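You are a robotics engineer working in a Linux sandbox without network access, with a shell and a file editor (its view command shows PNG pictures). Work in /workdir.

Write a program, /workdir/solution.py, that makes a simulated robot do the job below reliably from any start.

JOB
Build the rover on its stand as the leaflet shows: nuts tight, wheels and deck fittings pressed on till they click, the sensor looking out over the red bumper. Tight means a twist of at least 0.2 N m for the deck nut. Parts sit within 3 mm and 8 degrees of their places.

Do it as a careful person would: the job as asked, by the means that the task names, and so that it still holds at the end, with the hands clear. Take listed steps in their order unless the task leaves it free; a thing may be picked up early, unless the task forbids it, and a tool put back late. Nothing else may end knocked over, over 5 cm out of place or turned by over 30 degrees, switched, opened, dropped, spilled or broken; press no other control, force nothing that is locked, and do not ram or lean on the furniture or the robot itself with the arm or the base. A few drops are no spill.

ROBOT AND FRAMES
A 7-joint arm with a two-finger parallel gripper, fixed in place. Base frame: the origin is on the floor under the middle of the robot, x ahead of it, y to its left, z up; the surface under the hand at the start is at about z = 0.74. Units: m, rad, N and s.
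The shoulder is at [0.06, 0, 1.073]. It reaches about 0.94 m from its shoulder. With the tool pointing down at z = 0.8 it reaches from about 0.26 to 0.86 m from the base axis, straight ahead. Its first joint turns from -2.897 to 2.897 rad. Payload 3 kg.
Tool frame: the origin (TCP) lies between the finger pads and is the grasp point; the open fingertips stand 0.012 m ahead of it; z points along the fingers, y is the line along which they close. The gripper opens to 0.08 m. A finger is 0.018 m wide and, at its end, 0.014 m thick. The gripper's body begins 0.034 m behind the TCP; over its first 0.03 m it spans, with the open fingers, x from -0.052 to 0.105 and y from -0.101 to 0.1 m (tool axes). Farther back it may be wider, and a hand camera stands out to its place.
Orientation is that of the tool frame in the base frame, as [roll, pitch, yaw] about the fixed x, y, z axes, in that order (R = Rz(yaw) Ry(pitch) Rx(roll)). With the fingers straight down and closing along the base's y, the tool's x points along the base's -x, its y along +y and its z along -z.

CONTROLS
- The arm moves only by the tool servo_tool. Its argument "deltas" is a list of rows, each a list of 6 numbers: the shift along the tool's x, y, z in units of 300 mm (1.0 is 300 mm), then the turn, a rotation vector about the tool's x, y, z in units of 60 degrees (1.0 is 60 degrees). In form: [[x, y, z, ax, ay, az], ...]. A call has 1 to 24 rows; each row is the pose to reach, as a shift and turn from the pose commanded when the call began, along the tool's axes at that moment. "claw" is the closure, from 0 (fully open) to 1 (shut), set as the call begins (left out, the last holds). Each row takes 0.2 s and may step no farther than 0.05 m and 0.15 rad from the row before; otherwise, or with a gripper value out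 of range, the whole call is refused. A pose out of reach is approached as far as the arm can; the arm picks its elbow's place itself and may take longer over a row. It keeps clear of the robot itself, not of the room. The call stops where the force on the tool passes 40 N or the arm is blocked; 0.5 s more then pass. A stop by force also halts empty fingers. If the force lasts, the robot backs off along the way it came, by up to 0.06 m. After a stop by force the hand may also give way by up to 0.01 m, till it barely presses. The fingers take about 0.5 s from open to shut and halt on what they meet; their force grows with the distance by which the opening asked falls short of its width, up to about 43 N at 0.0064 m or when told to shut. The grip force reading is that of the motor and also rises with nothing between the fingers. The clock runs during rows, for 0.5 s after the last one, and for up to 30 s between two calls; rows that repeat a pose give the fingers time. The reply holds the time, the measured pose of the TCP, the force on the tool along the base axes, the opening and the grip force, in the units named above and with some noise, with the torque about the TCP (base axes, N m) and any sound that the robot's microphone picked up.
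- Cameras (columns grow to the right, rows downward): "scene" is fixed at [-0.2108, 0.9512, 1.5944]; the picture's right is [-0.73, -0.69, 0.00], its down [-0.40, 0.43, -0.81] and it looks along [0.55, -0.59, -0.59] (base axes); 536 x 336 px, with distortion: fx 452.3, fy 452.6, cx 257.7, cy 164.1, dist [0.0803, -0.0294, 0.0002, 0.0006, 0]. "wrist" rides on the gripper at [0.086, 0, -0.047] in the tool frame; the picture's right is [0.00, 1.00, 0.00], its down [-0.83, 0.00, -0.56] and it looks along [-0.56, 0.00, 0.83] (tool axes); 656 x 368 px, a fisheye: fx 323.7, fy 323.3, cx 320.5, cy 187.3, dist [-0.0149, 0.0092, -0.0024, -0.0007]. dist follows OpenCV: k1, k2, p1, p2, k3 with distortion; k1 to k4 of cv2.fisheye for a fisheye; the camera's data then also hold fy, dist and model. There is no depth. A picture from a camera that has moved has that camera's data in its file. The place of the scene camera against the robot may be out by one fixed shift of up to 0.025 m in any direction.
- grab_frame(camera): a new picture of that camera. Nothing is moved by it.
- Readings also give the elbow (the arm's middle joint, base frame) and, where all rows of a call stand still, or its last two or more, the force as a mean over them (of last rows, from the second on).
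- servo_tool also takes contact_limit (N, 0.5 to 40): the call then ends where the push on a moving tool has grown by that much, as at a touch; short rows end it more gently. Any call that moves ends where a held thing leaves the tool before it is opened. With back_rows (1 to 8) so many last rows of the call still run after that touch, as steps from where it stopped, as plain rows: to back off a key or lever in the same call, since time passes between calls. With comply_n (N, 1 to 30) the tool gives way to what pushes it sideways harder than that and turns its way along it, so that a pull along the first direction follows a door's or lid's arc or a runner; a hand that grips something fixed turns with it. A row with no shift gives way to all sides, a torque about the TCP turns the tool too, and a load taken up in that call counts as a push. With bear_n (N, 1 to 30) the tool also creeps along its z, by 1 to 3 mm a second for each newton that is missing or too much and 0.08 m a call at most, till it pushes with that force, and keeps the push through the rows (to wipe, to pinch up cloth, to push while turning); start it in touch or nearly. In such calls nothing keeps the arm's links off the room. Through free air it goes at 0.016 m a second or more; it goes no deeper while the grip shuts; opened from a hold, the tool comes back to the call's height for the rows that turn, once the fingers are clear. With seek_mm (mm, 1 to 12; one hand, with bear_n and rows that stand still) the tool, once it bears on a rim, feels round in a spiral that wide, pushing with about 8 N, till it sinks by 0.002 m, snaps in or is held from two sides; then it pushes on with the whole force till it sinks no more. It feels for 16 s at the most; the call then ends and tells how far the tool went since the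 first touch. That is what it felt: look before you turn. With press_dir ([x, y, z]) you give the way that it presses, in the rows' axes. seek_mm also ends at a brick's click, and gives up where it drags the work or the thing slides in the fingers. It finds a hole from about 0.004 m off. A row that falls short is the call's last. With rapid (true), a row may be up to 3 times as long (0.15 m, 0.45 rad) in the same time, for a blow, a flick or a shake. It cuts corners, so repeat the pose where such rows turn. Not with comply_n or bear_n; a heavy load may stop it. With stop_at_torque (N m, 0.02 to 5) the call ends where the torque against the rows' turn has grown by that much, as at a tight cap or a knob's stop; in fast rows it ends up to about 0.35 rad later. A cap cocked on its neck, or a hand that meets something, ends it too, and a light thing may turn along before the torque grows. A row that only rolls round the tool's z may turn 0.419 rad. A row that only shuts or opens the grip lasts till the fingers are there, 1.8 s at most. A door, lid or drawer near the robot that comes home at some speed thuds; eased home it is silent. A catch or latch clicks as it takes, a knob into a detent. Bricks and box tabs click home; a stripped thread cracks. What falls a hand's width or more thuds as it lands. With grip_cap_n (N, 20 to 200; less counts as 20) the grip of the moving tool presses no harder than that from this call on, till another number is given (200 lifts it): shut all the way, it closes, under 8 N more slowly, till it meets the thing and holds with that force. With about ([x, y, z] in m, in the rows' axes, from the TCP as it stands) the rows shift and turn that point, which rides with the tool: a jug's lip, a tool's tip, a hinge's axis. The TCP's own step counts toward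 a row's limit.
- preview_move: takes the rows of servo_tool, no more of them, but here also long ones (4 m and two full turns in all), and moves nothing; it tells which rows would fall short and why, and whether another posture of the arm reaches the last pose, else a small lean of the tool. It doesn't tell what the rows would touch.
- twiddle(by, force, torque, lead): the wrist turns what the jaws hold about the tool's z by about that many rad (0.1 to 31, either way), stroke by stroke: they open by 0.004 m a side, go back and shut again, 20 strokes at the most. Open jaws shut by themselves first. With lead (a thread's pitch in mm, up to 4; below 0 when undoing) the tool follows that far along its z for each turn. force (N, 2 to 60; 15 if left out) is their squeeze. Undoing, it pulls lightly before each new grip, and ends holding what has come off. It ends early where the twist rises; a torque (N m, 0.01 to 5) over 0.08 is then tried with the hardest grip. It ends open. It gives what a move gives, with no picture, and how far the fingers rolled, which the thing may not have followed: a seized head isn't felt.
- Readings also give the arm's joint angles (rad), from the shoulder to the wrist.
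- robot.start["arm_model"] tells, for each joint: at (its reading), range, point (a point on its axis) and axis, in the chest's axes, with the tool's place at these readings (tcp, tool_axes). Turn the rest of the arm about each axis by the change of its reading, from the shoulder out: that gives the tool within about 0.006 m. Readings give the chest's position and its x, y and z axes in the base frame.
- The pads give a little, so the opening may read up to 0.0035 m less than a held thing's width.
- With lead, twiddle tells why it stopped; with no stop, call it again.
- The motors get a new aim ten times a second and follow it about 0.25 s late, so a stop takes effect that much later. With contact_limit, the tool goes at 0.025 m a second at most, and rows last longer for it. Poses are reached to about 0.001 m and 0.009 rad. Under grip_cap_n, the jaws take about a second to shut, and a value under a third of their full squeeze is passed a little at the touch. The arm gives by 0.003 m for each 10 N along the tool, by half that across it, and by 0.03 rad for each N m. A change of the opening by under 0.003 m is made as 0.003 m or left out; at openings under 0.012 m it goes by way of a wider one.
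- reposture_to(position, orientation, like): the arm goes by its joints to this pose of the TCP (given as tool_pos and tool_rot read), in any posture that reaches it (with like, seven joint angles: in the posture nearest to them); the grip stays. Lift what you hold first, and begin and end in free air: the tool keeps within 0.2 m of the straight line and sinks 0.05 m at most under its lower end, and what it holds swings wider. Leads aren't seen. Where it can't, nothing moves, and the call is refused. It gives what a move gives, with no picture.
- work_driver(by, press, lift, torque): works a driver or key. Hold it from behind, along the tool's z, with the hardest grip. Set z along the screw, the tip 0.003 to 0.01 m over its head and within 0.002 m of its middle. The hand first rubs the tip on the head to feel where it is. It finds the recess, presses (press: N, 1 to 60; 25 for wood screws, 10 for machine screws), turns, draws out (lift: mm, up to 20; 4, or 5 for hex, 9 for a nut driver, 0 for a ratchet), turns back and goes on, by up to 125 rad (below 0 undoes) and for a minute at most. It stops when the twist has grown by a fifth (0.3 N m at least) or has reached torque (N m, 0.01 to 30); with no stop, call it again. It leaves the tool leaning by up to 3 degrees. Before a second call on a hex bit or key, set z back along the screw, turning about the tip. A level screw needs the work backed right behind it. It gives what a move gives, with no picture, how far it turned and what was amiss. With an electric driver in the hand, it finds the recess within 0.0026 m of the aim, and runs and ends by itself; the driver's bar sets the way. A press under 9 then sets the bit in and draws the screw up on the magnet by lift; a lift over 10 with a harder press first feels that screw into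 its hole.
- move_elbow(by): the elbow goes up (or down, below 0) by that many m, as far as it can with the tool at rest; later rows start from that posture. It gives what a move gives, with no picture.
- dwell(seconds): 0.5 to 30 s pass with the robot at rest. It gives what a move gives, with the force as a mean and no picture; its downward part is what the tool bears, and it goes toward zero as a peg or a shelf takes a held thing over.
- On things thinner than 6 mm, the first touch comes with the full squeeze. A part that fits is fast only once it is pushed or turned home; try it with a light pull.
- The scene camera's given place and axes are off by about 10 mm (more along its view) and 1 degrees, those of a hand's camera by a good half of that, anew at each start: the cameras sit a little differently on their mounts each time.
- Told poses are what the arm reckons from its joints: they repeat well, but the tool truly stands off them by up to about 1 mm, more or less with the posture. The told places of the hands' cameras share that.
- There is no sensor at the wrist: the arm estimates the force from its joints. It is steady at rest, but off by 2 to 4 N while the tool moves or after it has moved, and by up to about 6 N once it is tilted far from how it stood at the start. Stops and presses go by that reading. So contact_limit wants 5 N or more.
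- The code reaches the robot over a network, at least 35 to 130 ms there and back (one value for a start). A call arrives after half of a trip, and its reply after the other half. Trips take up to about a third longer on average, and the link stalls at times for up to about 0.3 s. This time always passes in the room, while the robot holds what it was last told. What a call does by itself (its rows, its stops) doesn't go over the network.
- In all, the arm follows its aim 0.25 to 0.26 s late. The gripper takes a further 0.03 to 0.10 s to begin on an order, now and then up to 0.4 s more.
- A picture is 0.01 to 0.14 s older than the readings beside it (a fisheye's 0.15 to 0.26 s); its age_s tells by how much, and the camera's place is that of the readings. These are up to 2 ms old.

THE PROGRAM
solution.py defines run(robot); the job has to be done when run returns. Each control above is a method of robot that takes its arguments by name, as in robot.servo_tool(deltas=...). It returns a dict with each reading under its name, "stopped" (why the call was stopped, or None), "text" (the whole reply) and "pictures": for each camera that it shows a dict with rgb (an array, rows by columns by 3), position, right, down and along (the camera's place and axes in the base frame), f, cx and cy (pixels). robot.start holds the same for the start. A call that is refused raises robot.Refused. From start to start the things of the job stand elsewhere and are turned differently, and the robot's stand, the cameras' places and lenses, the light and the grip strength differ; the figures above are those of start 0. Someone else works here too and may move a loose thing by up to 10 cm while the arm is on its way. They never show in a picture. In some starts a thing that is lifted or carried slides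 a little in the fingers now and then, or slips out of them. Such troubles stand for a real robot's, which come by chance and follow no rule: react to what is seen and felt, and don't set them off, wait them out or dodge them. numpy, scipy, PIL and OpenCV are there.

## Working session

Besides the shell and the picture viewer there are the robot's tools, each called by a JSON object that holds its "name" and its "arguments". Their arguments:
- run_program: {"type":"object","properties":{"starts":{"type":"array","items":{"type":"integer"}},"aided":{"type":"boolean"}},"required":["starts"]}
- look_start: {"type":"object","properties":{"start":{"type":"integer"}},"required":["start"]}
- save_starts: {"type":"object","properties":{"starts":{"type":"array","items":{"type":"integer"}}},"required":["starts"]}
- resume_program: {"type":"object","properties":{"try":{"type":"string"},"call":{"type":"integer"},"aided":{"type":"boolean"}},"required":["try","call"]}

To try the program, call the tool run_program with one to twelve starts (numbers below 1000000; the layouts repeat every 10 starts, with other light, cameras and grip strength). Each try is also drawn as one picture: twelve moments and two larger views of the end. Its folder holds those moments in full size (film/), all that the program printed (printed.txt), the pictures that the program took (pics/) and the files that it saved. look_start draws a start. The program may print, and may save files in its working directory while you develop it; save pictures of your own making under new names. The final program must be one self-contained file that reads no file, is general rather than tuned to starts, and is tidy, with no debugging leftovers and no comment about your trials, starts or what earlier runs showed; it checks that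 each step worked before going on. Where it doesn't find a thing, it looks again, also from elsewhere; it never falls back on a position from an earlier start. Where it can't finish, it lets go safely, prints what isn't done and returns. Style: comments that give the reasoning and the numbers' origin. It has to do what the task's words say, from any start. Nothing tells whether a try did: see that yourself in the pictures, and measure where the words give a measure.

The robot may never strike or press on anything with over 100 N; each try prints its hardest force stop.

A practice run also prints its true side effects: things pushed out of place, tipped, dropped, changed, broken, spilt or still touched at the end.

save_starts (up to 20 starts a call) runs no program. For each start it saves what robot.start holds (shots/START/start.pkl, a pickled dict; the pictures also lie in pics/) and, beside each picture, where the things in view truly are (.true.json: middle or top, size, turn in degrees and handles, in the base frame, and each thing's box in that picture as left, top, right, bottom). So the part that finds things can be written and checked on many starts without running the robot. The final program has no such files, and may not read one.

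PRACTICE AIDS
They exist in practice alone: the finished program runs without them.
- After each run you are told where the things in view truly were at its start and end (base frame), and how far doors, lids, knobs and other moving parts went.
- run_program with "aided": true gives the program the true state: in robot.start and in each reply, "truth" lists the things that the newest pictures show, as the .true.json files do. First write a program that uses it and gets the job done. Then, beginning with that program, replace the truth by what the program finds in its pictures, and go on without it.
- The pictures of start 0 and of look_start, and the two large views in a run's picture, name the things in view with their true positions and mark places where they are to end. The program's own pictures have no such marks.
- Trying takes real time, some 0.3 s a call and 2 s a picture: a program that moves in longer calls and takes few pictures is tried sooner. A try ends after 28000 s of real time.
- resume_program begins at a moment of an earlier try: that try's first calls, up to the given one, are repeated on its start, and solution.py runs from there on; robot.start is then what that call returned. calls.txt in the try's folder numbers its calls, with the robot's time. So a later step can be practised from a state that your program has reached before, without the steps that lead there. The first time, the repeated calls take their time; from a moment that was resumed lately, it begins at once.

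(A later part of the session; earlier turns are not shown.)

```bash
cd /workdir; cat src/f_arm.py src/h_scene.py
```

```text
# ---------------------------------------------------------------------------
# The arm
# ---------------------------------------------------------------------------
class Trouble(Exception):
    """A step did not go as planned; the caller makes things safe and tries again."""


class Kinematics:
    """The arm's own model, to tell beforehand what it can reach and along which way."""

    def __init__(self, start):
        model = start["arm_model"]
        chest = pose(start["chest position"], np.array(start["chest axes"]).T)
        self.at = np.array(model["at"])
        self.low, self.high = np.array(model["range"]).T
        self.points = apply(chest, model["point"])
        self.axes = unit(np.array(model["axis"]) @ chest[:3, :3].T)
        tool = np.array(model["tool_axes"])
        self.home = chest @ frame(tool[2], tool[0], model["tcp"])
        self.shoulder = self.points[0]
        self.cross = np.cross(np.eye(3), self.axes[:, None])

    def forward(self, q):
        """Tool poses, joint points and joint axes for a batch of postures."""
        n = len(q)
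        R, p = np.tile(np.eye(3), (n, 1, 1)), np.zeros((n, 3))
        points, axes = np.zeros((n, 7, 3)), np.zeros((n, 7, 3))
        a = (q - self.at)[..., None, None]
        turns = np.eye(3) + np.sin(a) * self.cross + (1 - np.cos(a)) * (self.cross @ self.cross)
        for j in range(7):
            points[:, j], axes[:, j] = R @ self.points[j] + p, R @ self.axes[j]
            R = R @ turns[:, j]
            p = points[:, j] - R @ self.points[j]
        T = np.tile(np.eye(4), (n, 1, 1))
        T[:, :3, :3], T[:, :3, 3] = R, p
        return T @ self.home, points, axes

    def seed(self, T):
        """The plain elbow-up posture that faces each pose."""
        q = np.tile([0.0, 0.6, 0.0, 1.9, 0.0, 0.6, 0.0], (len(T), 1))
        wrist = T[:, :3, 3] - 0.2 * T[:, :3, 2] - self.shoulder
        q[:, 0] = np.arctan2(wrist[:, 1], wrist[:, 0])
        now = self.forward(q)[0]
        spin = Rotation.from_matrix(now[:, :3, :3].transpose(0, 2, 1) @ T[:, :3, :3]).as_quat()
        middle = (self.low[6] + self.high[6]) / 2
        q[:, 6] = middle + wrap(2 * np.arctan2(spin[:, 2], spin[:, 3]) - middle)
        return q

    def solve(self, T, q=None, margin=0.08):
        """Damped least squares for a batch of poses: postures, and which are reached."""
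        T = np.asarray(T)
        q = self.seed(T) if q is None else np.array(np.broadcast_to(q, (len(T), 7)))
        margin = np.broadcast_to(margin, len(T))[:, None]
        low, high = self.low + margin, self.high - margin
        low[:, 3:4] = 0.47 + 3.5 * margin  # the elbow is stretched at 0.47 rad; at 0.75 there are 7 mm to spare
        q = np.clip(q, low, high)
        miss, live = np.full(len(T), np.inf), np.arange(len(T))
        for k in range(30):
            now, points, axes = self.forward(q[live])
            spin = np.cross(now[:, :3, :3], T[live, :3, :3], axis=1).sum(2) / 2
            error = np.hstack([T[live, :3, 3] - now[:, :3, 3], 0.3 * spin])
            size = np.linalg.norm(error, axis=1) + ((now[:, :3, :3] * T[live, :3, :3]).sum((1, 2)) < 1)
            go = (size > 0.0005) & ((k < 8) | (size < 0.97 * miss[live]))
            miss[live], live = size, live[go]
            if not len(live):
                break
            J = np.concatenate([np.cross(axes, now[:, None, :3, 3] - points), 0.3 * axes], 2)[go]
            free = np.ones((len(live), 7, 1))
            for _ in range(2):  # a joint that is at its end and pushed outward sits the step out
                W = J * free
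                step = (W @ np.linalg.solve(W.transpose(0, 2, 1) @ W + 0.0004 * np.eye(6), error[go, :, None]))[..., 0]
                free[((q[live] <= low[live]) & (step < 0)) | ((q[live] >= high[live]) & (step > 0))] = 0
            step /= np.maximum(1, np.abs(step).max(1, keepdims=True) / 0.4)
            q[live] = np.clip(q[live] + step, low[live], high[live])
        return q, miss < 0.001


FAR = 0.02  # clearances beyond this are not told apart
HAND_BOXES = np.array([np.r_[s.T[:3, 3], s.half] for s in PALM.solids + FINGER.solids])


class Room:
    """Everything that the hand has to keep off."""

    def __init__(self, bodies, leaflet):
        self.leaflet = leaflet
        self.floor = 0 if leaflet else 0.27  # till the leaflet is found, the hand stays above its height
        self.clouds = [apply(b.T, b.shape.points) for b in bodies + [leaflet] if b]
        self.balls = np.reshape([np.r_[b.middle, b.shape.radius] for b in bodies + [leaflet] if b], (-1, 4))
        self.tops = [(ball[:2], ball[3], cloud[:, 2].max()) for ball, cloud, _ in zip(self.balls, self.clouds, bodies)]

    def points(self, middle, radius, lowest, stride=1):
        close = np.linalg.norm(self.balls[:, :3] - middle, axis=1) < self.balls[:, 3] + radius + FAR
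        points = np.vstack([self.clouds[i][::stride] for i in np.flatnonzero(close)] + [np.zeros((0, 3))])
        return points[points[:, 2] > lowest - FAR]

    @staticmethod
    def boxes(opening):
        middle, half = HAND_BOXES[:, :3].copy(), HAND_BOXES[:, 3:]
        middle[len(PALM.solids):, 1] += opening / 2
        return middle, half

    @staticmethod
    def height(tool, opening=0.04):
        """How far the hand's lowest corner is above the table."""
        middle, half = Room.boxes(opening)
        x, y, z = tool[2, :3]
        return (middle @ [x, -abs(y), z] - half @ np.abs([x, y, z])).min() + tool[2, 3] - TABLE_Z

    def clearance(self, tool, opening):
        """The least distance from the hand to any thing.  The hand is alike on both sides of its y = 0."""
        middle, half = self.boxes(opening)
        for stride in (15, 1):  # a few of the points mostly show a collision already
            points = self.points(apply(tool, [0.02, 0, -0.08]), 0.17, TABLE_Z + self.height(tool), stride)
            p = tool[:3, :3].T @ (points - tool[:3, 3]).T
            p[1] = np.abs(p[1])
            p = p[:, (p[2] < 0.012 + FAR) & (p[1] < 0.102 + FAR) & (np.abs(p[0] - 0.027) < 0.079 + FAR)]
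            squares = sum(np.maximum(np.abs(p[i] - middle[:, i, None]) - half[:, i, None], 0) ** 2 for i in range(3))
            if not squares.all():
                break
        return np.sqrt(squares.min(initial=FAR ** 2))

    def load_clearance(self, body):
        points = self.points(body.middle, body.shape.radius, apply(body.T, body.shape.points)[:, 2].min())
        points = points[np.linalg.norm(points - body.middle, axis=1) < body.shape.radius + FAR]
        return min(body.distance(points).min(), FAR) if len(points) else FAR

    def links_clear(self, joints):
        """For a batch of postures: whether wrist and forearm, 65 mm thick about their axes, pass."""
        links = np.stack([joints[:, 5], 0.6 * joints[:, 5] + 0.4 * joints[:, 3]], 1)
        clear = links[..., 2] > TABLE_Z + 0.08
        for middle, radius, top in self.tops:
            clear &= (links[..., 2] > top + 0.07) | (np.linalg.norm(links[..., :2] - middle, axis=2) > radius + 0.07)
        if self.leaflet:
            clear &= self.leaflet.distance(links) > 0.08
        return clear.all(1)


# The wrist camera in the tool frame, as far as choosing viewpoints needs it.
CAMERA = frame([-0.56, 0, 0.83], EY, (0.086, 0, -0.047))
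OPEN = 0.08
LEVERS = np.array([0.8, 0.8, 0.5, 0.5, 0.25, 0.25, 0.15])  # how far each joint swings the hand, in m per rad


class Arm:
    def __init__(self, robot):
        self.robot, self.reading = robot, robot.start
        self.kinematics = Kinematics(robot.start)
        self.mount = np.eye(4)
        self.load = None  # the part in the fingers ...
        self.hold = None  # ... and the tool's pose in that part's frame
        self.heard = ""

    @property
    def T(self):
        return pose(self.reading["tool_pos"], Rotation.from_euler("xyz", self.reading["tool_rot"]).as_matrix())

    @property
    def opening(self):
        return self.reading["grip_width"]

    @property
    def force(self):
        return np.array(self.reading["force"])

    def call(self, control, **arguments):
        try:
            self.reading = getattr(self.robot, control)(**arguments)
        except self.robot.Refused as refusal:
            raise Trouble(f"{control} was refused: {refusal}")
        self.heard += "".join(line for line in self.reading["text"].splitlines() if line.startswith("heard"))
        if self.load:
            self.load.T = self.T @ inv(self.hold)
        return self.reading

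    def rows(self, poses, **options):
        """Pass through these poses.  Returns whether the arm went all the way.

        A call's rows count from the pose last commanded, for which the measured one stands in."""
        origin = self.T
        for i in range(0, len(poses), 20):
            steps = [inv(origin) @ T for T in poses[i:i + 20]]
            deltas = [[float(v) for v in np.r_[D[:3, 3] / 0.3, rotvec(D) / (60 * DEG)]] for D in steps]
            reply = self.call("servo_tool", deltas=deltas, **options)
            if reply["stopped"] or "out of reach" in reply["text"]:
                return False
            origin = origin @ steps[-1]
        return True

    def line(self, T, step=0.02, **options):
        distance, angle = gap(self.T, T)
        n = int(max(distance / step, angle / 0.1)) + 1
        return self.rows([blend(self.T, T, k / n) for k in range(1, n + 1)], **options)

    def grip(self, opening):
        self.rows([self.T], claw=closure(opening))

    def picture(self):
        time.sleep(0.7)  # the arm settles, and the picture is up to 0.26 s old
        data = self.robot.grab_frame(camera="wrist")["pictures"]["wrist"]
        return Picture(data, self.mount, fingers(self.T, self.opening))

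    def strain(self, poses, room):
        """A cost for each pose that grows toward the joints' ends.

        It is inf where the arm can't get with its elbow up and its links clear of things."""
        if not len(poses):
            return np.zeros(0)
        model = self.kinematics
        q, good = model.solve(poses)
        good &= (np.abs(q[:, 2]) < 0.8) & room.links_clear(model.forward(q)[1])
        excess = np.maximum([q[:, 3] - 2.75, 1.1 - q[:, 3], np.abs(q[:, 2]) - 0.3, -0.15 - q[:, 5]], 0)
        roll = q[:, 6] - (model.low[6] + model.high[6]) / 2
        return np.where(good, [8, 4, 3, 4] @ excess + roll ** 2 / 12, np.inf)

    def ways(self, goal, room, lowest):
        """Ways to the goal that the joints can go, the lowest first: up, across, and down."""
        model = self.kinematics
        postures = model.solve([self.T], self.reading["joint angles"], 0.02)[0][0], model.solve([goal])[0][0]
        for height in (0, 0.87, 0.92, 0.98, 1.06, 1.12)[lowest:]:
            legs = []
            for T, q in zip((self.T, goal), postures):
                # As it rises the arm draws back from its joints' ends, so it may not rise quite straight.
                rise = np.linspace(0, max(height - T[2, 3], 0), 5)[1:]
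                legs.append([q, *model.solve([moved(T, h * EZ) for h in rise], q, np.minimum(0.05 + 1.5 * rise, 0.2))[0]])
            stops = legs[0] + legs[1][::-1]
            q = np.vstack([np.linspace(u, v, int(np.abs(v - u) @ LEVERS / 0.012) + 2) for u, v in zip(stops, stops[1:])])
            poses, joints, _ = model.forward(q)
            if room.links_clear(joints[2:]).all():
                yield [self.T, *poses, goal]

    def safe_way(self, goal, room, width, lowest):
        def margin(T):
            clear = min(room.clearance(T, width), room.height(T) - room.floor)
            return min(clear, room.load_clearance(Body(self.load.shape, T @ inv(self.hold)))) if self.load else clear

        ends = [(T[:3, 3], margin(T)) for T in (self.T, goal)]

        def safe(T):
            # Near the ends the way may be as narrow as they are.  Elsewhere it passes above the
            # tallest loose thing (a wheel in its cradle, 61 mm), in case one has been moved.
            close = [clear for p, clear in ends if np.linalg.norm(T[:2, 3] - p[:2]) < 0.04]
            hanging = min(self.load.shape.radius, 0.045) if self.load else 0
            high = min(room.height(T), T[2, 3] - TABLE_Z - hanging) > 0.07
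            return (bool(close) or high) and margin(T) > 0.7 * min(close + [FAR]) - MM

        for way in self.ways(goal, room, lowest):
            if all(map(safe, way)):
                return way
        raise Trouble("there is no clear way")

    def travel(self, goal, room, opening=None):
        """Go to the goal, within a few mm, by the lowest way that keeps clear of things."""
        options = {} if opening is None else {"claw": closure(opening)}
        for lowest in (0, 2, 3):  # the arm places its elbow itself, so it may fall short where the model would not
            way = self.safe_way(goal, room, max(self.opening, opening or 0), lowest)
            self.rows(thin(way, 0.04, 0.135), **options)
            if self.reading["stopped"]:
                raise Trouble("the arm was stopped on its way")
            distance, angle = gap(self.T, goal)
            if distance < 0.008 and angle < 0.05:
                return
        raise Trouble("the arm fell short")


def closure(opening):
    return float(np.clip(1 - opening / OPEN, 0, 1))


def thin(poses, step, angle):
    """As few of the poses after the first as keep the steps between them this short."""
    kept = [poses[0]]
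    for last, T in zip(poses, poses[1:]):
        # The trace of the turn between two poses gives its angle.
        if np.linalg.norm(T[:3, 3] - kept[-1][:3, 3]) > step or \
                (T[:3, :3] * kept[-1][:3, :3]).sum() < 1 + 2 * np.cos(angle):
            kept.append(last)
    return kept[1:] + [poses[-1]]


def lean(T):
    """The tool's angle from straight down."""
    return np.arccos(np.clip(-T[2, 2], -1, 1))


# ---------------------------------------------------------------------------
# What lies where
# ---------------------------------------------------------------------------
HIGH, CLOSE = 0.38, 0.21  # viewing distances: from above the leaflet, and for exact poses


class Scene:
    def __init__(self, arm):
        self.arm = arm
        self.chassis = self.leaflet = self.table = None
        self.fixed, self.parts = [], []

    def bodies(self, *but):
        return [b for b in self.fixed + self.parts if b is not self.arm.load and b not in but]

    def room(self, *but):
        return Room(self.bodies(*but), self.leaflet)

    def loose(self, kind=None):
        return [p for p in self.parts if not p.fitted and kind in (None, p.kind)]

    def at(self, x, y):
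        """The point on the table at this place in the chassis' axes."""
        return np.r_[apply(self.chassis.T, [x, y, 0])[:2], TABLE_Z]

    def look(self, target, distance, facing=None, tilt=15):
        """A picture of the target, as nearly from this distance, heading and tilt as the arm can; None if it can't."""
        facing = heading(target) if facing is None else facing
        room, views = self.room(), []
        for more, turned, steeper in itertools.product((0, 0.05, 0.1), (0, 25, -25, 50, -50, 90, -90), (0, 15, 30)):
            ahead = level(facing + turned * DEG)
            along = np.sin((tilt + steeper) * DEG) * ahead - np.cos((tilt + steeper) * DEG) * EZ
            camera = frame(along, np.cross(ahead, along), target - (distance + more) * along)
            views.append((500 * more + abs(turned) + 1.2 * steeper, camera @ inv(CAMERA)))
        views = [T for _, T in sorted(views, key=lambda v: v[0]) if room.height(T) > room.floor + 0.012]
        views = [T for T, strain in zip(views, self.arm.strain(views, room)) if strain < 2.5]
        for T in itertools.islice((T for T in views if room.clearance(T, OPEN) > 0.9 * FAR), 4):
            try:
                self.arm.travel(T, room)
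                return self.arm.picture()
            except Trouble as trouble:
                note("look:", trouble)  #D
                continue
        return None

    def find_chassis(self):
        """Look at the blue patches of the first pictures, then all over the table.  Returns the picture that shows it."""
        first = self.arm.reading["pictures"]
        pictures = Picture(first["scene"]), Picture(first["wrist"], hand=fingers(self.arm.T, self.arm.opening))
        patches = [b for p in pictures for b in blobs(p, p.labels, ROVER.key, ROVER.rests[0][2, 3])]
        spots = [spot for spot, area in sorted(patches, key=lambda b: -b[1])
                 if area > 0.002 and 0.3 < np.hypot(*spot[:2]) < 0.9]
        for spot in spots[:3] + [0.6 * level(a * DEG) for a in (0, 30, -30, 60, -60)]:
            picture = self.look(np.r_[spot[:2], TABLE_Z], HIGH)
            found = search(ROVER, 1, [picture], [], lambda p: True) if picture else []
            note("chassis", spot, [p.score for p in found])  #D
            if found and found[0].score > 0.2:
                self.chassis = found[0]
                self.fixed = [self.chassis, Body(STAND, self.chassis.T)]
                return picture
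        raise Trouble("the chassis is nowhere to be seen")

    def survey(self):
        """Find the chassis, the leaflet and the parts, and true up the camera's mount on the way."""
        pictures = [self.find_chassis()]
        back = heading(-self.chassis.T[:, 0])
        pictures += [self.look(self.at(-0.03, y), HIGH) for y in (-0.16, -0.36, 0.16, 0.36)]
        pictures = [p for p in pictures if p]
        self.leaflet = find_leaflet(pictures, self.chassis)
        if not self.leaflet:
            pictures += filter(None, [self.look(self.at(-0.2, y), HIGH + 0.05, back) for y in (0.15, -0.15)])
            self.leaflet = find_leaflet(pictures, self.chassis)
        if not self.leaflet:
            raise Trouble("the leaflet, which the arm has to keep off, is nowhere to be seen")
        middle = self.chassis.middle
        close = [p for p in (self.look(middle, CLOSE, back + a * DEG, tilt) for a, tilt in
                             ((100, 20), (55, 35), (0, 15), (-55, 35), (-100, 20))) if p]
        for views in (close, close + pictures):
            self.arm.mount, share = calibrate([self.chassis], views, self.fixed[1:], self.arm.mount)
            self.fixed[1].T = self.chassis.T
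            for picture in pictures:
                picture.T = picture.told @ self.arm.mount
        note("mount", self.arm.mount[:3, 3] / MM, rotvec(self.arm.mount) / MM, share, self.chassis.T[:3, 3])  #D
        if share < 0.4:
            raise Trouble("the chassis does not look as the leaflet shows it")
        self.gather(pictures + close)
        self.sweep()
        for wheel in self.loose(KINDS["wheel"]):
            self.fixed.append(Body(CRADLE, pose(np.r_[wheel.T[:2, 3], TABLE_Z]) @ rot_z(heading(wheel.T[:, 2]) + np.pi / 2)))
        outline = np.vstack([apply(b.T, b.shape.points)[:, :2] for b in self.bodies()])
        self.table = cv2.convexHull(outline.astype(np.float32))

    def sweep(self):
        """While parts are missing, look the whole work place over from one side and then from the other."""
        for turned in (45, -45):
            if self.missing():
                spots = [self.at(x, y) for y in (-0.4, -0.2, 0, 0.2, 0.4) for x in (0.13, -0.13)]
                views = [self.look(spot, 0.27, heading(spot) + turned * DEG, 20) for spot in spots]
                self.gather([p for p in views if p], fallen=True)

    def missing(self):
        return {kind: n for kind in KINDS.values() if (n := kind.count - sum(p.kind is kind for p in self.parts)) > 0}

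    def on_table(self, spot):
        x, y, _ = apply(inv(self.chassis.T), spot)
        return abs(x) < 0.4 and abs(y) < 0.7 and apply(inv(self.leaflet.T), spot)[2] > -0.01

    def gather(self, pictures, fallen=False):
        """Add the missing parts that these pictures show.  A doubtful one gets a close look first."""
        doubtful = []
        for kind, wanted in self.missing().items():
            found = search(kind, wanted, pictures, self.bodies() + [self.leaflet], self.on_table, fallen)
            note("gather", kind.name, [round(p.score, 2) for p in found])  #D
            self.parts += [p for p in found[:wanted] if p.score > SURE]
            doubtful += [p for p in found[:wanted + 2] if p.score <= SURE]
        for guess in sorted(doubtful, key=lambda p: -p.score):
            if guess.kind in self.missing() and not any(overlap(guess, p) for p in near(guess, self.parts, 0)):
                picture = self.look(guess.middle, CLOSE - 0.03)
                found = search(guess.kind, 1, [picture], self.bodies() + [self.leaflet],
                               lambda spot: np.linalg.norm(spot - guess.middle) < 0.03, fallen) if picture else []
                note("close", guess.kind.name, guess.middle, guess.score, [round(p.score, 2) for p in found])  #D
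                self.parts += [p for p in found[:1] if p.score > FAIR]

    def confirm(self, part, pictures):
        """Fit a loose part anew to close pictures.  Returns whether it is still there."""
        others = self.bodies(part)
        rivals = [Part(part.kind, part.T @ flip) for flip in part.kind.flips]
        best = max(rivals, key=lambda p: judge(p, pictures, others, reaches=(9, 6, 4, 3, 2, 2)))
        note("confirm", part.kind.name, [round(float(p.score), 2) for p in rivals], best.share, mm(inv(part.T) @ best.T), truly(best))  #D
        # In the hand's shadow the paints may fail, but not the edges.
        there = best.score > FAIR or best.share > (0.3 if part.vouched and len(pictures) == 1 else 0.65)
        if there:
            part.T = best.T
        return there

    def views(self, spot, distance, turns=(0, 60, -60)):
        return [p for p in (self.look(spot, distance, heading(spot) + a * DEG, 25) for a in turns) if p]

    def review(self, spot):
        """Look a place over: strike off the loose parts that are gone from it, and find what is missing."""
        spot = np.r_[spot[:2], TABLE_Z + 0.02]
        pictures = self.views(spot, 0.25)
        self.refit_rover(pictures)
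        for part in self.loose():
            if np.linalg.norm(part.middle - spot) < 0.16 and seeing(part, pictures, 3):
                part.vouched = self.confirm(part, seeing(part, pictures, 3))
                if not part.vouched:
                    self.parts.remove(part)
        self.gather(pictures, fallen=True)
        self.sweep()

    def seated(self, part, picture, clicked):
        """Whether the part is seen on its seat; if one picture leaves a doubt, from more sides."""
        def share(pictures):
            seen = Part(part.kind, part.T)
            result = fit(seen, pictures, near(part, self.bodies()), np.r_[[0.7 * MM] * 3, [1 * DEG] * 3], reaches=(3, 2, 2))
            note("seated", part.kind.name, *result, mm(inv(part.T) @ seen.T), truly(part))  #D
            return result[0]

        return share([picture]) > 0.3 or clicked or share(self.views(part.middle, CLOSE)) > 0.2

    def refit_rover(self, pictures):
        """The chassis has about a millimetre of play in its stand.  Follow it, with all that is on it."""
        fitted = [p for p in self.parts if p.fitted]
        decks = [p for p in fitted if p.kind.name == "deck"]
        body = decks[0] if decks else self.chassis
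        seen = Body(body.shape, body.T)
        others = self.bodies(body) + ([self.arm.load] if self.arm.load else [])
        share, weight = fit(seen, pictures, others, np.array([1.5 * MM, 1.5 * MM, 0.01 * MM, 1e-5, 1e-5, 1.5 * DEG]))
        note("rover", share, weight, mm(inv(body.T) @ seen.T), truly(seen))  #D
        if share > 0.5 and weight > 30:
            change = seen.T @ inv(body.T)
            for part in [self.chassis] + fitted:
                part.T = change @ part.T
```

```bash
cd /workdir; cat src/g_plan.py
```

```text
# ---------------------------------------------------------------------------
# Planning how to take a part and where to put it
# ---------------------------------------------------------------------------
GAP = 2 * MM      # the least that the hand keeps from any thing
LOW = 1.6 * MM    # ... and from the table, whose height is better known
HOVER = 0.065     # from this far behind a grasp the camera sees the part in the middle of its picture
RELEASE = 5 * MM  # the fingers let go by opening this much wider than the part
TILTS = range(-60, 61, 5)
SHALLOW = (0, 0), (6 * MM, 0), (0, 5 * MM), (0, 9 * MM)  # in a tight place the fingers stop short, backward or upward


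class Seat:
    """Where a part belongs: its pose on the chassis, the way it goes on, and how far that is from the first touch."""

    def __init__(self, name, T, entry, way=-EZ):
        self.kind, self.T, self.entry, self.way = KINDS[name], T, entry * MM, way
        self.clicks = name in ("wheel", "control unit", "beacon", "sensor")
        self.loose = 7 * MM if name == "nut" else 0  # a nut slides on only as far as its thread
        self.part = None


def seats():
    """The leaflet's steps 2 to 10, in its order."""
    def at(x, y, z, R=np.eye(4)):
        return shift(x * MM, y * MM, z * MM) @ R

    # Each motor's shaft points outward, its yellow end toward the nearer end of the chassis.
    motors = [at(39 * sx, 40 * sy, 11, frame(-sx * sy * EZ, -sx * EX)) for sx, sy in CORNERS]
    return [
        [Seat("power pack", at(0, 0, 9.5), 6)],
        [Seat("motor", T, 6) for T in motors],
        [Seat("spacer", at(52 * s, 0, 11), 40) for s in (1, -1)],
        [Seat("deck", at(0, 0, 22), 18)],
        [Seat("nut", at(52 * s, 0, 33), 14) for s in (1, -1)],
        [Seat("wheel", at(58.5 * sx, 65.4 * sy, 11, frame(sy * EY, EX)), 10, -sy * EY) for sx, sy in CORNERS],
        [Seat("control unit", at(0, 0, 37), 16)],
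        [Seat("beacon", at(95, 38 * s, 26), 8) for s in (1, -1)],
        [Seat("sensor", at(95, 0, 26), 9)]]


class Grasp:
    def __init__(self, hold, width, cost, rest):
        self.hold, self.width, self.cost = hold, width, cost  # hold: the tool's pose in the part's frame
        self.rest = rest  # how the part is to lie when it is set down
        self.least = width  # the width once the part has squared up to the pads
        self.opening = self.exit = None


def grasps(kind, T, tilts, rest=None, skews=(0,)):
    """Ways to hold a part that lies at T, tilted about the closing axis by each of these degrees.

    With a rest, they also serve to set it down that way up; without, to fit it.  A skewed
    grasp closes so many degrees off the part's own axes; that will do to pull it out of a corner."""
    found, rests = [], None if rest is None else rest @ kind.alike
    for (rank, (point, axis, least)), skew in itertools.product(enumerate(kind.grips), skews):
        axes = ring(24) if not kind.fold and not axis[2] else np.array([axis, -axis])
        for y in axes @ (rot_z(skew * DEG) @ T)[:3, :3].T:
            if abs(y[2]) > (0.05 if skew else 0.55):
                continue
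            upright, width = frame(-EZ + y * y[2], np.cross(EZ, y), apply(T, point)), least
            if skew:
                p = apply(inv(upright) @ T, kind.shape.points)
                across = p[np.abs(p[:, 0]) < 0.012, 1]
                upright, width = upright @ shift(y=(across.min() + across.max()) / 2), np.ptp(across)
            for tilt, (back, up) in itertools.product(tilts, [(0, 0)] if rest is None else SHALLOW):
                tool = moved(upright @ rot_y(tilt * DEG) @ shift(z=-back), up * EZ)
                rise = max(LOW - Room.height(tool, width + 0.016), kind.rise if rest is None else 0)
                hold, more, steep, down = inv(T) @ moved(tool, rise * EZ), 0, abs(tilt) * DEG, None
                if rest is not None:
                    down = rests[(rests[:, 2, :3] @ hold[:3, 2]).argmin()]
                    more = max(LOW - Room.height(down @ hold, width + 0.01), 0)
                    hold, steep = moved(hold, more * down[2, :3]), max(steep, lean(down @ hold))
                # The pads reach 12 mm past the TCP, so it may stand off the grip's point by nearly that.
                off = rise + back + up
                if max(off, more) < 11.5 * MM and off + more < 18 * MM and steep < 61 * DEG and width < OPEN - 7 * MM:
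                    cost = rank + (off + more) / (8 * MM) + 3 * steep + 6 * abs(y[2]) + (3 + abs(skew) / 20 if skew else 0)
                    found.append(Grasp(hold, width, cost, down))
                    found[-1].least = min(least, width)
    return found


class Planner:
    """Plans for one part, among the bodies that are there besides it."""

    def __init__(self, arm, part, bodies, leaflet, chassis, targets, spots):
        self.arm, self.kind, self.failed, self.chassis, self.spots = arm, part.kind, part.failed, chassis, spots
        self.goals = [(seat, chassis @ seat.T @ S) for seat in targets for S in part.kind.alike]
        self.seatings = {}
        self.room = Room(bodies, leaflet)

    def strain(self, tools):
        """The arm's strain at each of these poses or at the hover behind it."""
        tools = np.reshape(tools, (-1, 4, 4))
        return self.arm.strain(np.vstack([tools, tools @ shift(z=-HOVER)]), self.room).reshape(2, -1).max(0)

    def entry(self, tool, opening):
        """The clearance of the hand as it comes down its own axis to the pose."""
        clear = FAR
        for back in (0, 0.012, 0.03, HOVER):
            clear = min(clear, self.room.clearance(tool @ shift(z=-back), opening))
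            if clear < 0.5 * GAP:
                break
        return clear

    def exit(self, T, grasp):
        """The steps by which to lift the held part out; None if it is hemmed in."""
        tool = T @ grasp.hold
        back = -tool[:3, 2]
        snug = min(self.room.load_clearance(Body(self.kind.shape, T)), 1.5 * MM) - 0.5 * MM

        def free(step):
            return self.room.clearance(moved(tool, step), grasp.width) > GAP and \
                self.room.load_clearance(Body(self.kind.shape, moved(T, step))) > snug

        # From under the chassis a part first has to come out sideways.
        ways = [(0 * EZ, EZ), (0 * EZ, back)] + [(d * out, EZ) for d in (0.015, 0.04) for out in self.outward(T)]
        for aside, way in ways:
            path = [3 * MM * EZ + aside * k for k in (0.5, 1)]
            path += [path[-1] + d * way for d in (0.008, 0.018, 0.03, 0.045, HOVER)]
            if all(map(free, path)) and self.arm.strain([moved(tool, path[-1])], self.room)[0] < np.inf:
                return path
        return None

    def outward(self, T):
        """The directions that lead a part at T away from the chassis."""
        x, y = (np.sign(apply(inv(self.chassis), T[:3, 3])[i]) * self.chassis[:3, i] for i in (0, 1))
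        return x, y, unit(x + y)

    def can_take(self, T, grasp):
        """Whether the hand gets in and out.  Settles how wide it opens and which way it leaves."""
        tool = T @ grasp.hold
        if Room([Body(self.kind.shape, T)], None).clearance(tool, grasp.width + 4 * MM) < 1.2 * MM:
            return False
        for spare, least in ((16, 2 * GAP), (11, 1.5 * GAP), (7, GAP)):
            grasp.opening = min(grasp.width + spare * MM, OPEN)
            if self.entry(tool, grasp.opening) >= least:
                grasp.exit = self.exit(T, grasp)
                return grasp.exit is not None
        return False

    def takes(self, T, options):
        """Those of the grasps that can be made, the plain and roomy ones first.

        The dearer a check, the later it comes: each stage can only add to the cost of a grasp."""
        queue = sorted((g.cost + 4 * sum(gap(T @ g.hold, tool)[1] < 0.3 for tool in self.failed), i, 0)
                       for i, g in enumerate(options))
        while queue:
            if queue[0][2] == 0:
                batch = [heapq.heappop(queue) for _ in range(min(len(queue), 100))]
                fresh = [(cost, i) for cost, i, stage in batch if stage == 0]
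                strains = self.strain([T @ options[i].hold for _, i in fresh])
                for item in [b for b in batch if b[2]] + [(c + s, i, 1) for (c, i), s in zip(fresh, strains) if s < np.inf]:
                    heapq.heappush(queue, item)
                continue
            cost, i, stage = heapq.heappop(queue)
            grasp = options[i]
            if stage == 1:
                room = self.room.clearance(T @ grasp.hold, grasp.width + 7 * MM)
                if room >= GAP:
                    heapq.heappush(queue, (cost + 3 * max(1 - room / 0.01, 0), i, 2))
            elif self.can_take(T, grasp):
                grasp.cost = cost
                yield grasp

    def shifts(self, T, rest):
        """The grasps with which the part can be taken and set down in this rest."""
        yield from self.takes(T, grasps(self.kind, T, TILTS, rest))
        if (rest @ self.kind.alike)[:, 2, :3].dot(T[2, :3]).max() > 0.98 and (self.kind.fold or abs(T[2, 2]) < 0.5):
            yield from self.takes(T, grasps(self.kind, T, TILTS, rest, (-40, -20, 20, 40)))

    def effort(self, T):
        """The cost of the easiest way to get the part out at all."""
        rest = max(self.kind.rests, key=lambda R: (R @ self.kind.alike)[:, 2, :3].dot(T[2, :3]).max())
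        return next((g.cost for g in self.shifts(T, rest)), np.inf)

    def seating(self, grasp):
        """The best seat for a part held so, and the tool's pose there; None if the hand can't get to any.

        Parts are fitted with the tool pointing down, except that a wheel may be held at a slant."""
        hold = grasp.hold if self.kind.fold else rot_z(-heading(grasp.hold[:, 1])) @ grasp.hold
        key = tuple(np.round(np.r_[hold[:3, 3] / MM, hold[:3, 1:3].ravel() * 10]) + 0.0)
        if key not in self.seatings:
            limit = (50 if self.kind.name == "wheel" else 3) * DEG
            goals = [(seat, T @ hold) for seat, T in self.goals if lean(T @ hold) < limit]
            costs = self.strain([tool for _, tool in goals]) + [4 * lean(tool) for _, tool in goals]
            best = np.inf, None
            for cost, i in sorted(zip(costs, itertools.count())):
                seat, tool = goals[i]
                if cost < best[0]:
                    start = moved(tool, -self.chassis[:3, :3] @ seat.way * (seat.entry + 0.012))
                    clear = min(self.entry(tool, grasp.width + RELEASE), self.entry(start, grasp.width))
                    cost += 3 * max(1 - clear / 0.006, 0)
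                    if clear > 0.5 * GAP and cost < best[0]:
                        best = cost, goals[i]
            self.seatings[key] = best[1]
        return self.seatings[key]

    def direct(self, T):
        """A grasp with which the part goes straight to a seat: (grasp, seat, the tool's pose there), or None."""
        wheel = self.kind.name == "wheel"
        if not self.turns_needed(T):
            options = grasps(self.kind, T, (0, 10, -10, 20, -20, 32, -32, 45, -45) if wheel else (0,))
            for grasp in itertools.islice(self.takes(T, options), 30):
                if self.seating(grasp):
                    return (grasp, *self.seating(grasp))
        return None

    def turns_needed(self, T):
        """How many quarter turns lie between a part at T and the nearest of its seats."""
        nearest = max(T[2, :3] @ goal[2, :3] for _, goal in self.goals)
        if self.kind.name == "wheel":  # lying with its cap up, it is taken and fitted at a slant
            return int(T[2, 2] < -0.7)
        return int(round(np.arccos(np.clip(nearest, -1, 1)) / (np.pi / 2)))

    def puts(self, grasp):
        """Poses in which the part, held so, can be set down at a free spot."""
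        poses = [shift(*spot) @ rot_z(yaw) @ grasp.rest for spot in self.spots for yaw in np.arange(0, 360, 30) * DEG]
        tools = [T @ grasp.hold for T in poses]
        costs = self.strain(tools) + np.arange(len(tools)) // 12 * 0.3
        for i in np.argsort(costs):
            if costs[i] < 3 and self.entry(tools[i], grasp.width + 2 * RELEASE) > 3 * GAP and \
                    self.room.load_clearance(Body(self.kind.shape, poses[i])) > 0.015:
                yield poses[i]

    def staged(self, T, must_turn=False):
        """A grasp and a pose on the table that bring the part nearer to being fitted: (grasp, pose), or None.

        That is a quarter turn toward its seat or, failing that, a move to where such a turn or the fitting works."""
        needed = self.turns_needed(T)
        for rest in sorted(self.kind.rests, key=self.turns_needed):
            turns = self.turns_needed(rest)
            if turns > needed - must_turn:
                break
            for grasp in itertools.islice(self.shifts(T, rest), 6):
                for put in itertools.islice(self.puts(grasp), 12):
                    if self.direct(put) or 0 < turns < needed or (turns and not must_turn and self.staged(put, True)):
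                        return grasp, put
        return None


def free_spots(part, bodies, chassis, table):
    """Roomy places to set the part down: between things that lie on the table, in easy reach, off the rover."""
    grid = np.stack(np.meshgrid(np.arange(-0.3, 0.3, 0.015), np.arange(-0.6, 0.6, 0.015), 0), -1).reshape(-1, 3)
    grid = grid[(np.abs(grid[:, 0] - 0.01) > 0.16) | (np.abs(grid[:, 1]) > 0.15)]
    points = apply(chassis, grid)
    points[:, 2] = TABLE_Z + 0.01
    reach = np.hypot(points[:, 0], points[:, 1])
    inside = np.array([cv2.pointPolygonTest(table, (float(x), float(y)), True) for x, y, _ in points])
    room = np.min([b.distance(points) for b in bodies], 0) - min(part.shape.radius, 0.06)
    merit = np.minimum(room, 0.07) - 0.3 * np.maximum(np.abs(reach - 0.53) - 0.13, 0) \
        - 0.04 * np.linalg.norm(points - part.middle, axis=1)
    merit[(inside < 0.5 * part.shape.radius) | (room < 0.015) | (reach < 0.33)] = -np.inf
    spots = []
    while len(spots) < 6 and merit.max() > -np.inf:
        spots.append(points[merit.argmax(), :2])
        merit[np.linalg.norm(points[:, :2] - spots[-1], axis=1) < 0.05] = -np.inf
    return spots
```

```bash
cd /workdir; for s in 100 103 105 107 109; do echo "=== $s"; grep -nE "TROUBLE|SLID|look:|left|slip|thud|heard: [^s]|end;|Error" runs/015_start$s/log.txt | cut -c1-420; done
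```

```text
=== 100
43:[70 t146 c31] SLID
84:[127 t253 c35] SLID
107:[153 t299 c39] SLID
126:[179 t346 c41] SLID
145:[199 t544 c43]     twiddle by=31 force=20 torque=0.45 lead=1 F [-0.6, -0.9, -1.1] M [0.11, -0.04, 0.1] w 0.0403 ['fingers rolled: 6.528', 'strokes: 5', 'stopped: it turns too hard, or the strokes slip, at about 0.33 N m']
146:[200 t574 c43]     twiddle by=31 force=20 torque=0.45 lead=1 F [1.0, 1.3, -2.1] M [-0.1, 0.16, 0.07] w 0.0403 ['fingers rolled: 4.014', 'strokes: 4', 'stopped: it turns too hard, or the strokes slip, at about 0.36 N m']
163:[231 t792 c46]     twiddle by=31 force=20 torque=0.45 lead=1 F [0.5, 1.2, -1.3] M [-0.13, 0.11, 0.06] w 0.0403 ['fingers rolled: 4.555', 'strokes: 4', 'stopped: it turns too hard, or the strokes slip, at about 0.34 N m']
173:[250 t881 c47] SLID
188:[264 t908 c49] SLID
205:[282 t945 c51] SLID
257:[337 t1049 c63] SLID
264:[349 t1074 c66]     servo_tool deltas=20 F [-2.0, 0.0, 2.1] M [0.19, -0.19, 0.17] w 0.0 ['heard: thud', 'stopped in row 16: the held thing left the tool; the commanded pose is now the measured one']
265:[349 t1074 c66] TROUBLE the arm was stopped on its way
266:[350 t1075 c66]     dwell seconds=0.5 F [-1.7, 0.4, 1.1] M [0.07, -0.16, 0.16] w 0.0 ['heard: thud, thud']
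304:[482 t1335 c92] TROUBLE a beacon is nowhere to be seen
312:[574 t1511 c107] TROUBLE a beacon is nowhere to be seen
320:[665 t1685 c121] TROUBLE a beacon is nowhere to be seen
328:[756 t1856 c136] TROUBLE a beacon is nowhere to be seen
336:[848 t2027 c150] TROUBLE a beacon is nowhere to be seen
344:[939 t2198 c163] TROUBLE a beacon is nowhere to be seen
352:[1030 t2362 c176] TROUBLE a beacon is nowhere to be seen
370:AssertionError
372:[1030 t2362 c176] end; pictures 382
=== 103
18:[31 t79 c28] TROUBLE the power pack is not squarely in the fingers
84:[116 t255 c40]     servo_tool deltas=2 F [-1.8, -0.3, 1.2] M [-0.09, 0.03, -0.15] w 0.0011 ['stopped in row 2: the held thing left the tool; the commanded pose is now the measured one']
85:[116 t255 c40] TROUBLE the arm was stopped on its way
102:[137 t302 c45] TROUBLE the motor did not find its seat
126:[175 t380 c52] SLID
251:[335 t973 c76] SLID
289:[379 t1062 c83] SLID
350:[464 t1231 c103]     servo_tool deltas=7 F [-1.4, -0.9, 0.1] M [0.21, -0.07, -0.27] w 0.0 ['stopped in row 7: the held thing left the tool; the commanded pose is now the measured one']
351:[464 t1231 c103] TROUBLE the sensor did not come along
384:[518 t1341 c115] end; pictures 108
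=== 105
19:[33 t84 c30] SLID
30:[51 t132 c45] SLID
93:[140 t306 c50] SLID
180:[260 t942 c69]     twiddle by=31 force=20 torque=0.45 lead=1 F [0.3, -2.0, 0.2] M [0.23, 0.07, -0.11] w 0.039 ['fingers rolled: 11.013', 'strokes: 6', 'stopped: it turns too hard, or the strokes slip, at about 0.41 N m']
181:[261 t1014 c69]     twiddle by=31 force=20 torque=0.45 lead=1 F [0.7, 0.0, 0.4] M [-0.02, -0.03, -0.11] w 0.039 ['fingers rolled: 14.573', 'strokes: 7', 'stopped: it turns too hard, or the strokes slip, at about 0.42 N m']
232:[318 t1110 c77] SLID
338:[445 t1352 c96] end; pictures 94
=== 107
36:[66 t153 c46] SLID
59:[93 t201 c48] SLID
132:[190 t369 c55] SLID
151:[218 t609 c64] SLID
159:[231 t631 c67] SLID
254:[343 t979 c82] SLID
274:[364 t1030 c91] SLID
327:[443 t1185 c121] SLID
348:[466 t1234 c124] TROUBLE the sensor is not where it was
367:[491 t1287 c126] end; pictures 104
=== 109
26:[46 t115 c35] SLID
49:[73 t157 c36]     servo_tool deltas=8 F [-2.4, 0.6, -0.2] M [-0.06, -0.13, 0.02] w 0.0 ['heard: thud', 'stopped in row 3: the held thing left the tool; the commanded pose is now the measured one']
50:[73 t157 c36] TROUBLE the arm was stopped on its way
61:[85 t181 c42] TROUBLE the motor is not where it was
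119:[166 t330 c49]     servo_tool deltas=11 F [-1.6, 0.7, -1.4] M [-0.08, 0.01, 0.02] w 0.0 ['stopped in row 8: the held thing left the tool; the commanded pose is now the measured one']
120:[166 t330 c49] TROUBLE the arm was stopped on its way
208:[287 t722 c89]     twiddle by=31 force=20 torque=0.45 lead=1 F [0.0, 1.1, 0.0] M [-0.13, 0.24, -0.04] w 0.0396 ['fingers rolled: 3.386', 'strokes: 4', 'stopped: it turns too hard, or the strokes slip, at about 0.38 N m']
234:[332 t1042 c93] SLID
249:[345 t1064 c94] SLID
292:[394 t1184 c214] SLID
329:[435 t1263 c223] SLID
365:[494 t1396 c237]     servo_tool deltas=20 F [0.9, 0.9, -0.3] M [-0.08, 0.3, 0.07] w 0.0 ['heard: thud', 'stopped in row 18: the held thing left the tool; the commanded pose is now the measured one']
366:[494 t1396 c237] TROUBLE the arm was stopped on its way
394:[532 t1468 c246] TROUBLE the sensor is not where it was
403:[548 t1508 c250] SLID
409:[556 t1520 c251] TROUBLE the sensor is not where it was
424:[581 t1576 c268] TROUBLE the sensor is not where it was
443:[607 t1631 c272] end; pictures 135
```

```bash
cd /workdir; ls runs/015_start100 | grep -vE "^[ps][0-9]+.pkl"; cat runs/015_start100/printed.txt | head -30; tail -3 runs/015_start100/calls.txt | cut -c1-300
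```

```text
calls.txt
film
film.png
log.txt
pics
printed.txt
solution.py
Trying again, because the arm was stopped on its way.
Trying again, because a beacon is nowhere to be seen.
Trying again, because a beacon is nowhere to be seen.
Trying again, because a beacon is nowhere to be seen.
Trying again, because a beacon is nowhere to be seen.
Trying again, because a beacon is nowhere to be seen.
Trying again, because a beacon is nowhere to be seen.
Trying again, because a beacon is nowhere to be seen.
lution.py", line 1836, in build
    self.advance(step[0].kind)
    ~~~~~~~~~~~~^^^^^^^^^^^^^^
  File "solution.py", line 1808, in advance
    raise Trouble(f"there is no way to take a {kind.name}" if own else f"a {kind.name} is nowhere to be seen")
<run_path>.Trouble: a beacon is nowhere to be seen

During handling of the above exception, another exception occurred:

Traceback (most recent call last):
  File "solution.py", line 1960, in run
    job.build()
    ~~~~~~~~~^^
  File "solution.py", line 1842, in build
    assert DEV["troubles"] < 8  #D
           ^^^^^^^^^^^^^^^^^^^
AssertionError

1028 2359.9 s grab_frame
1029 2362.4 s servo_tool
1030 2363.2 s grab_frame
```

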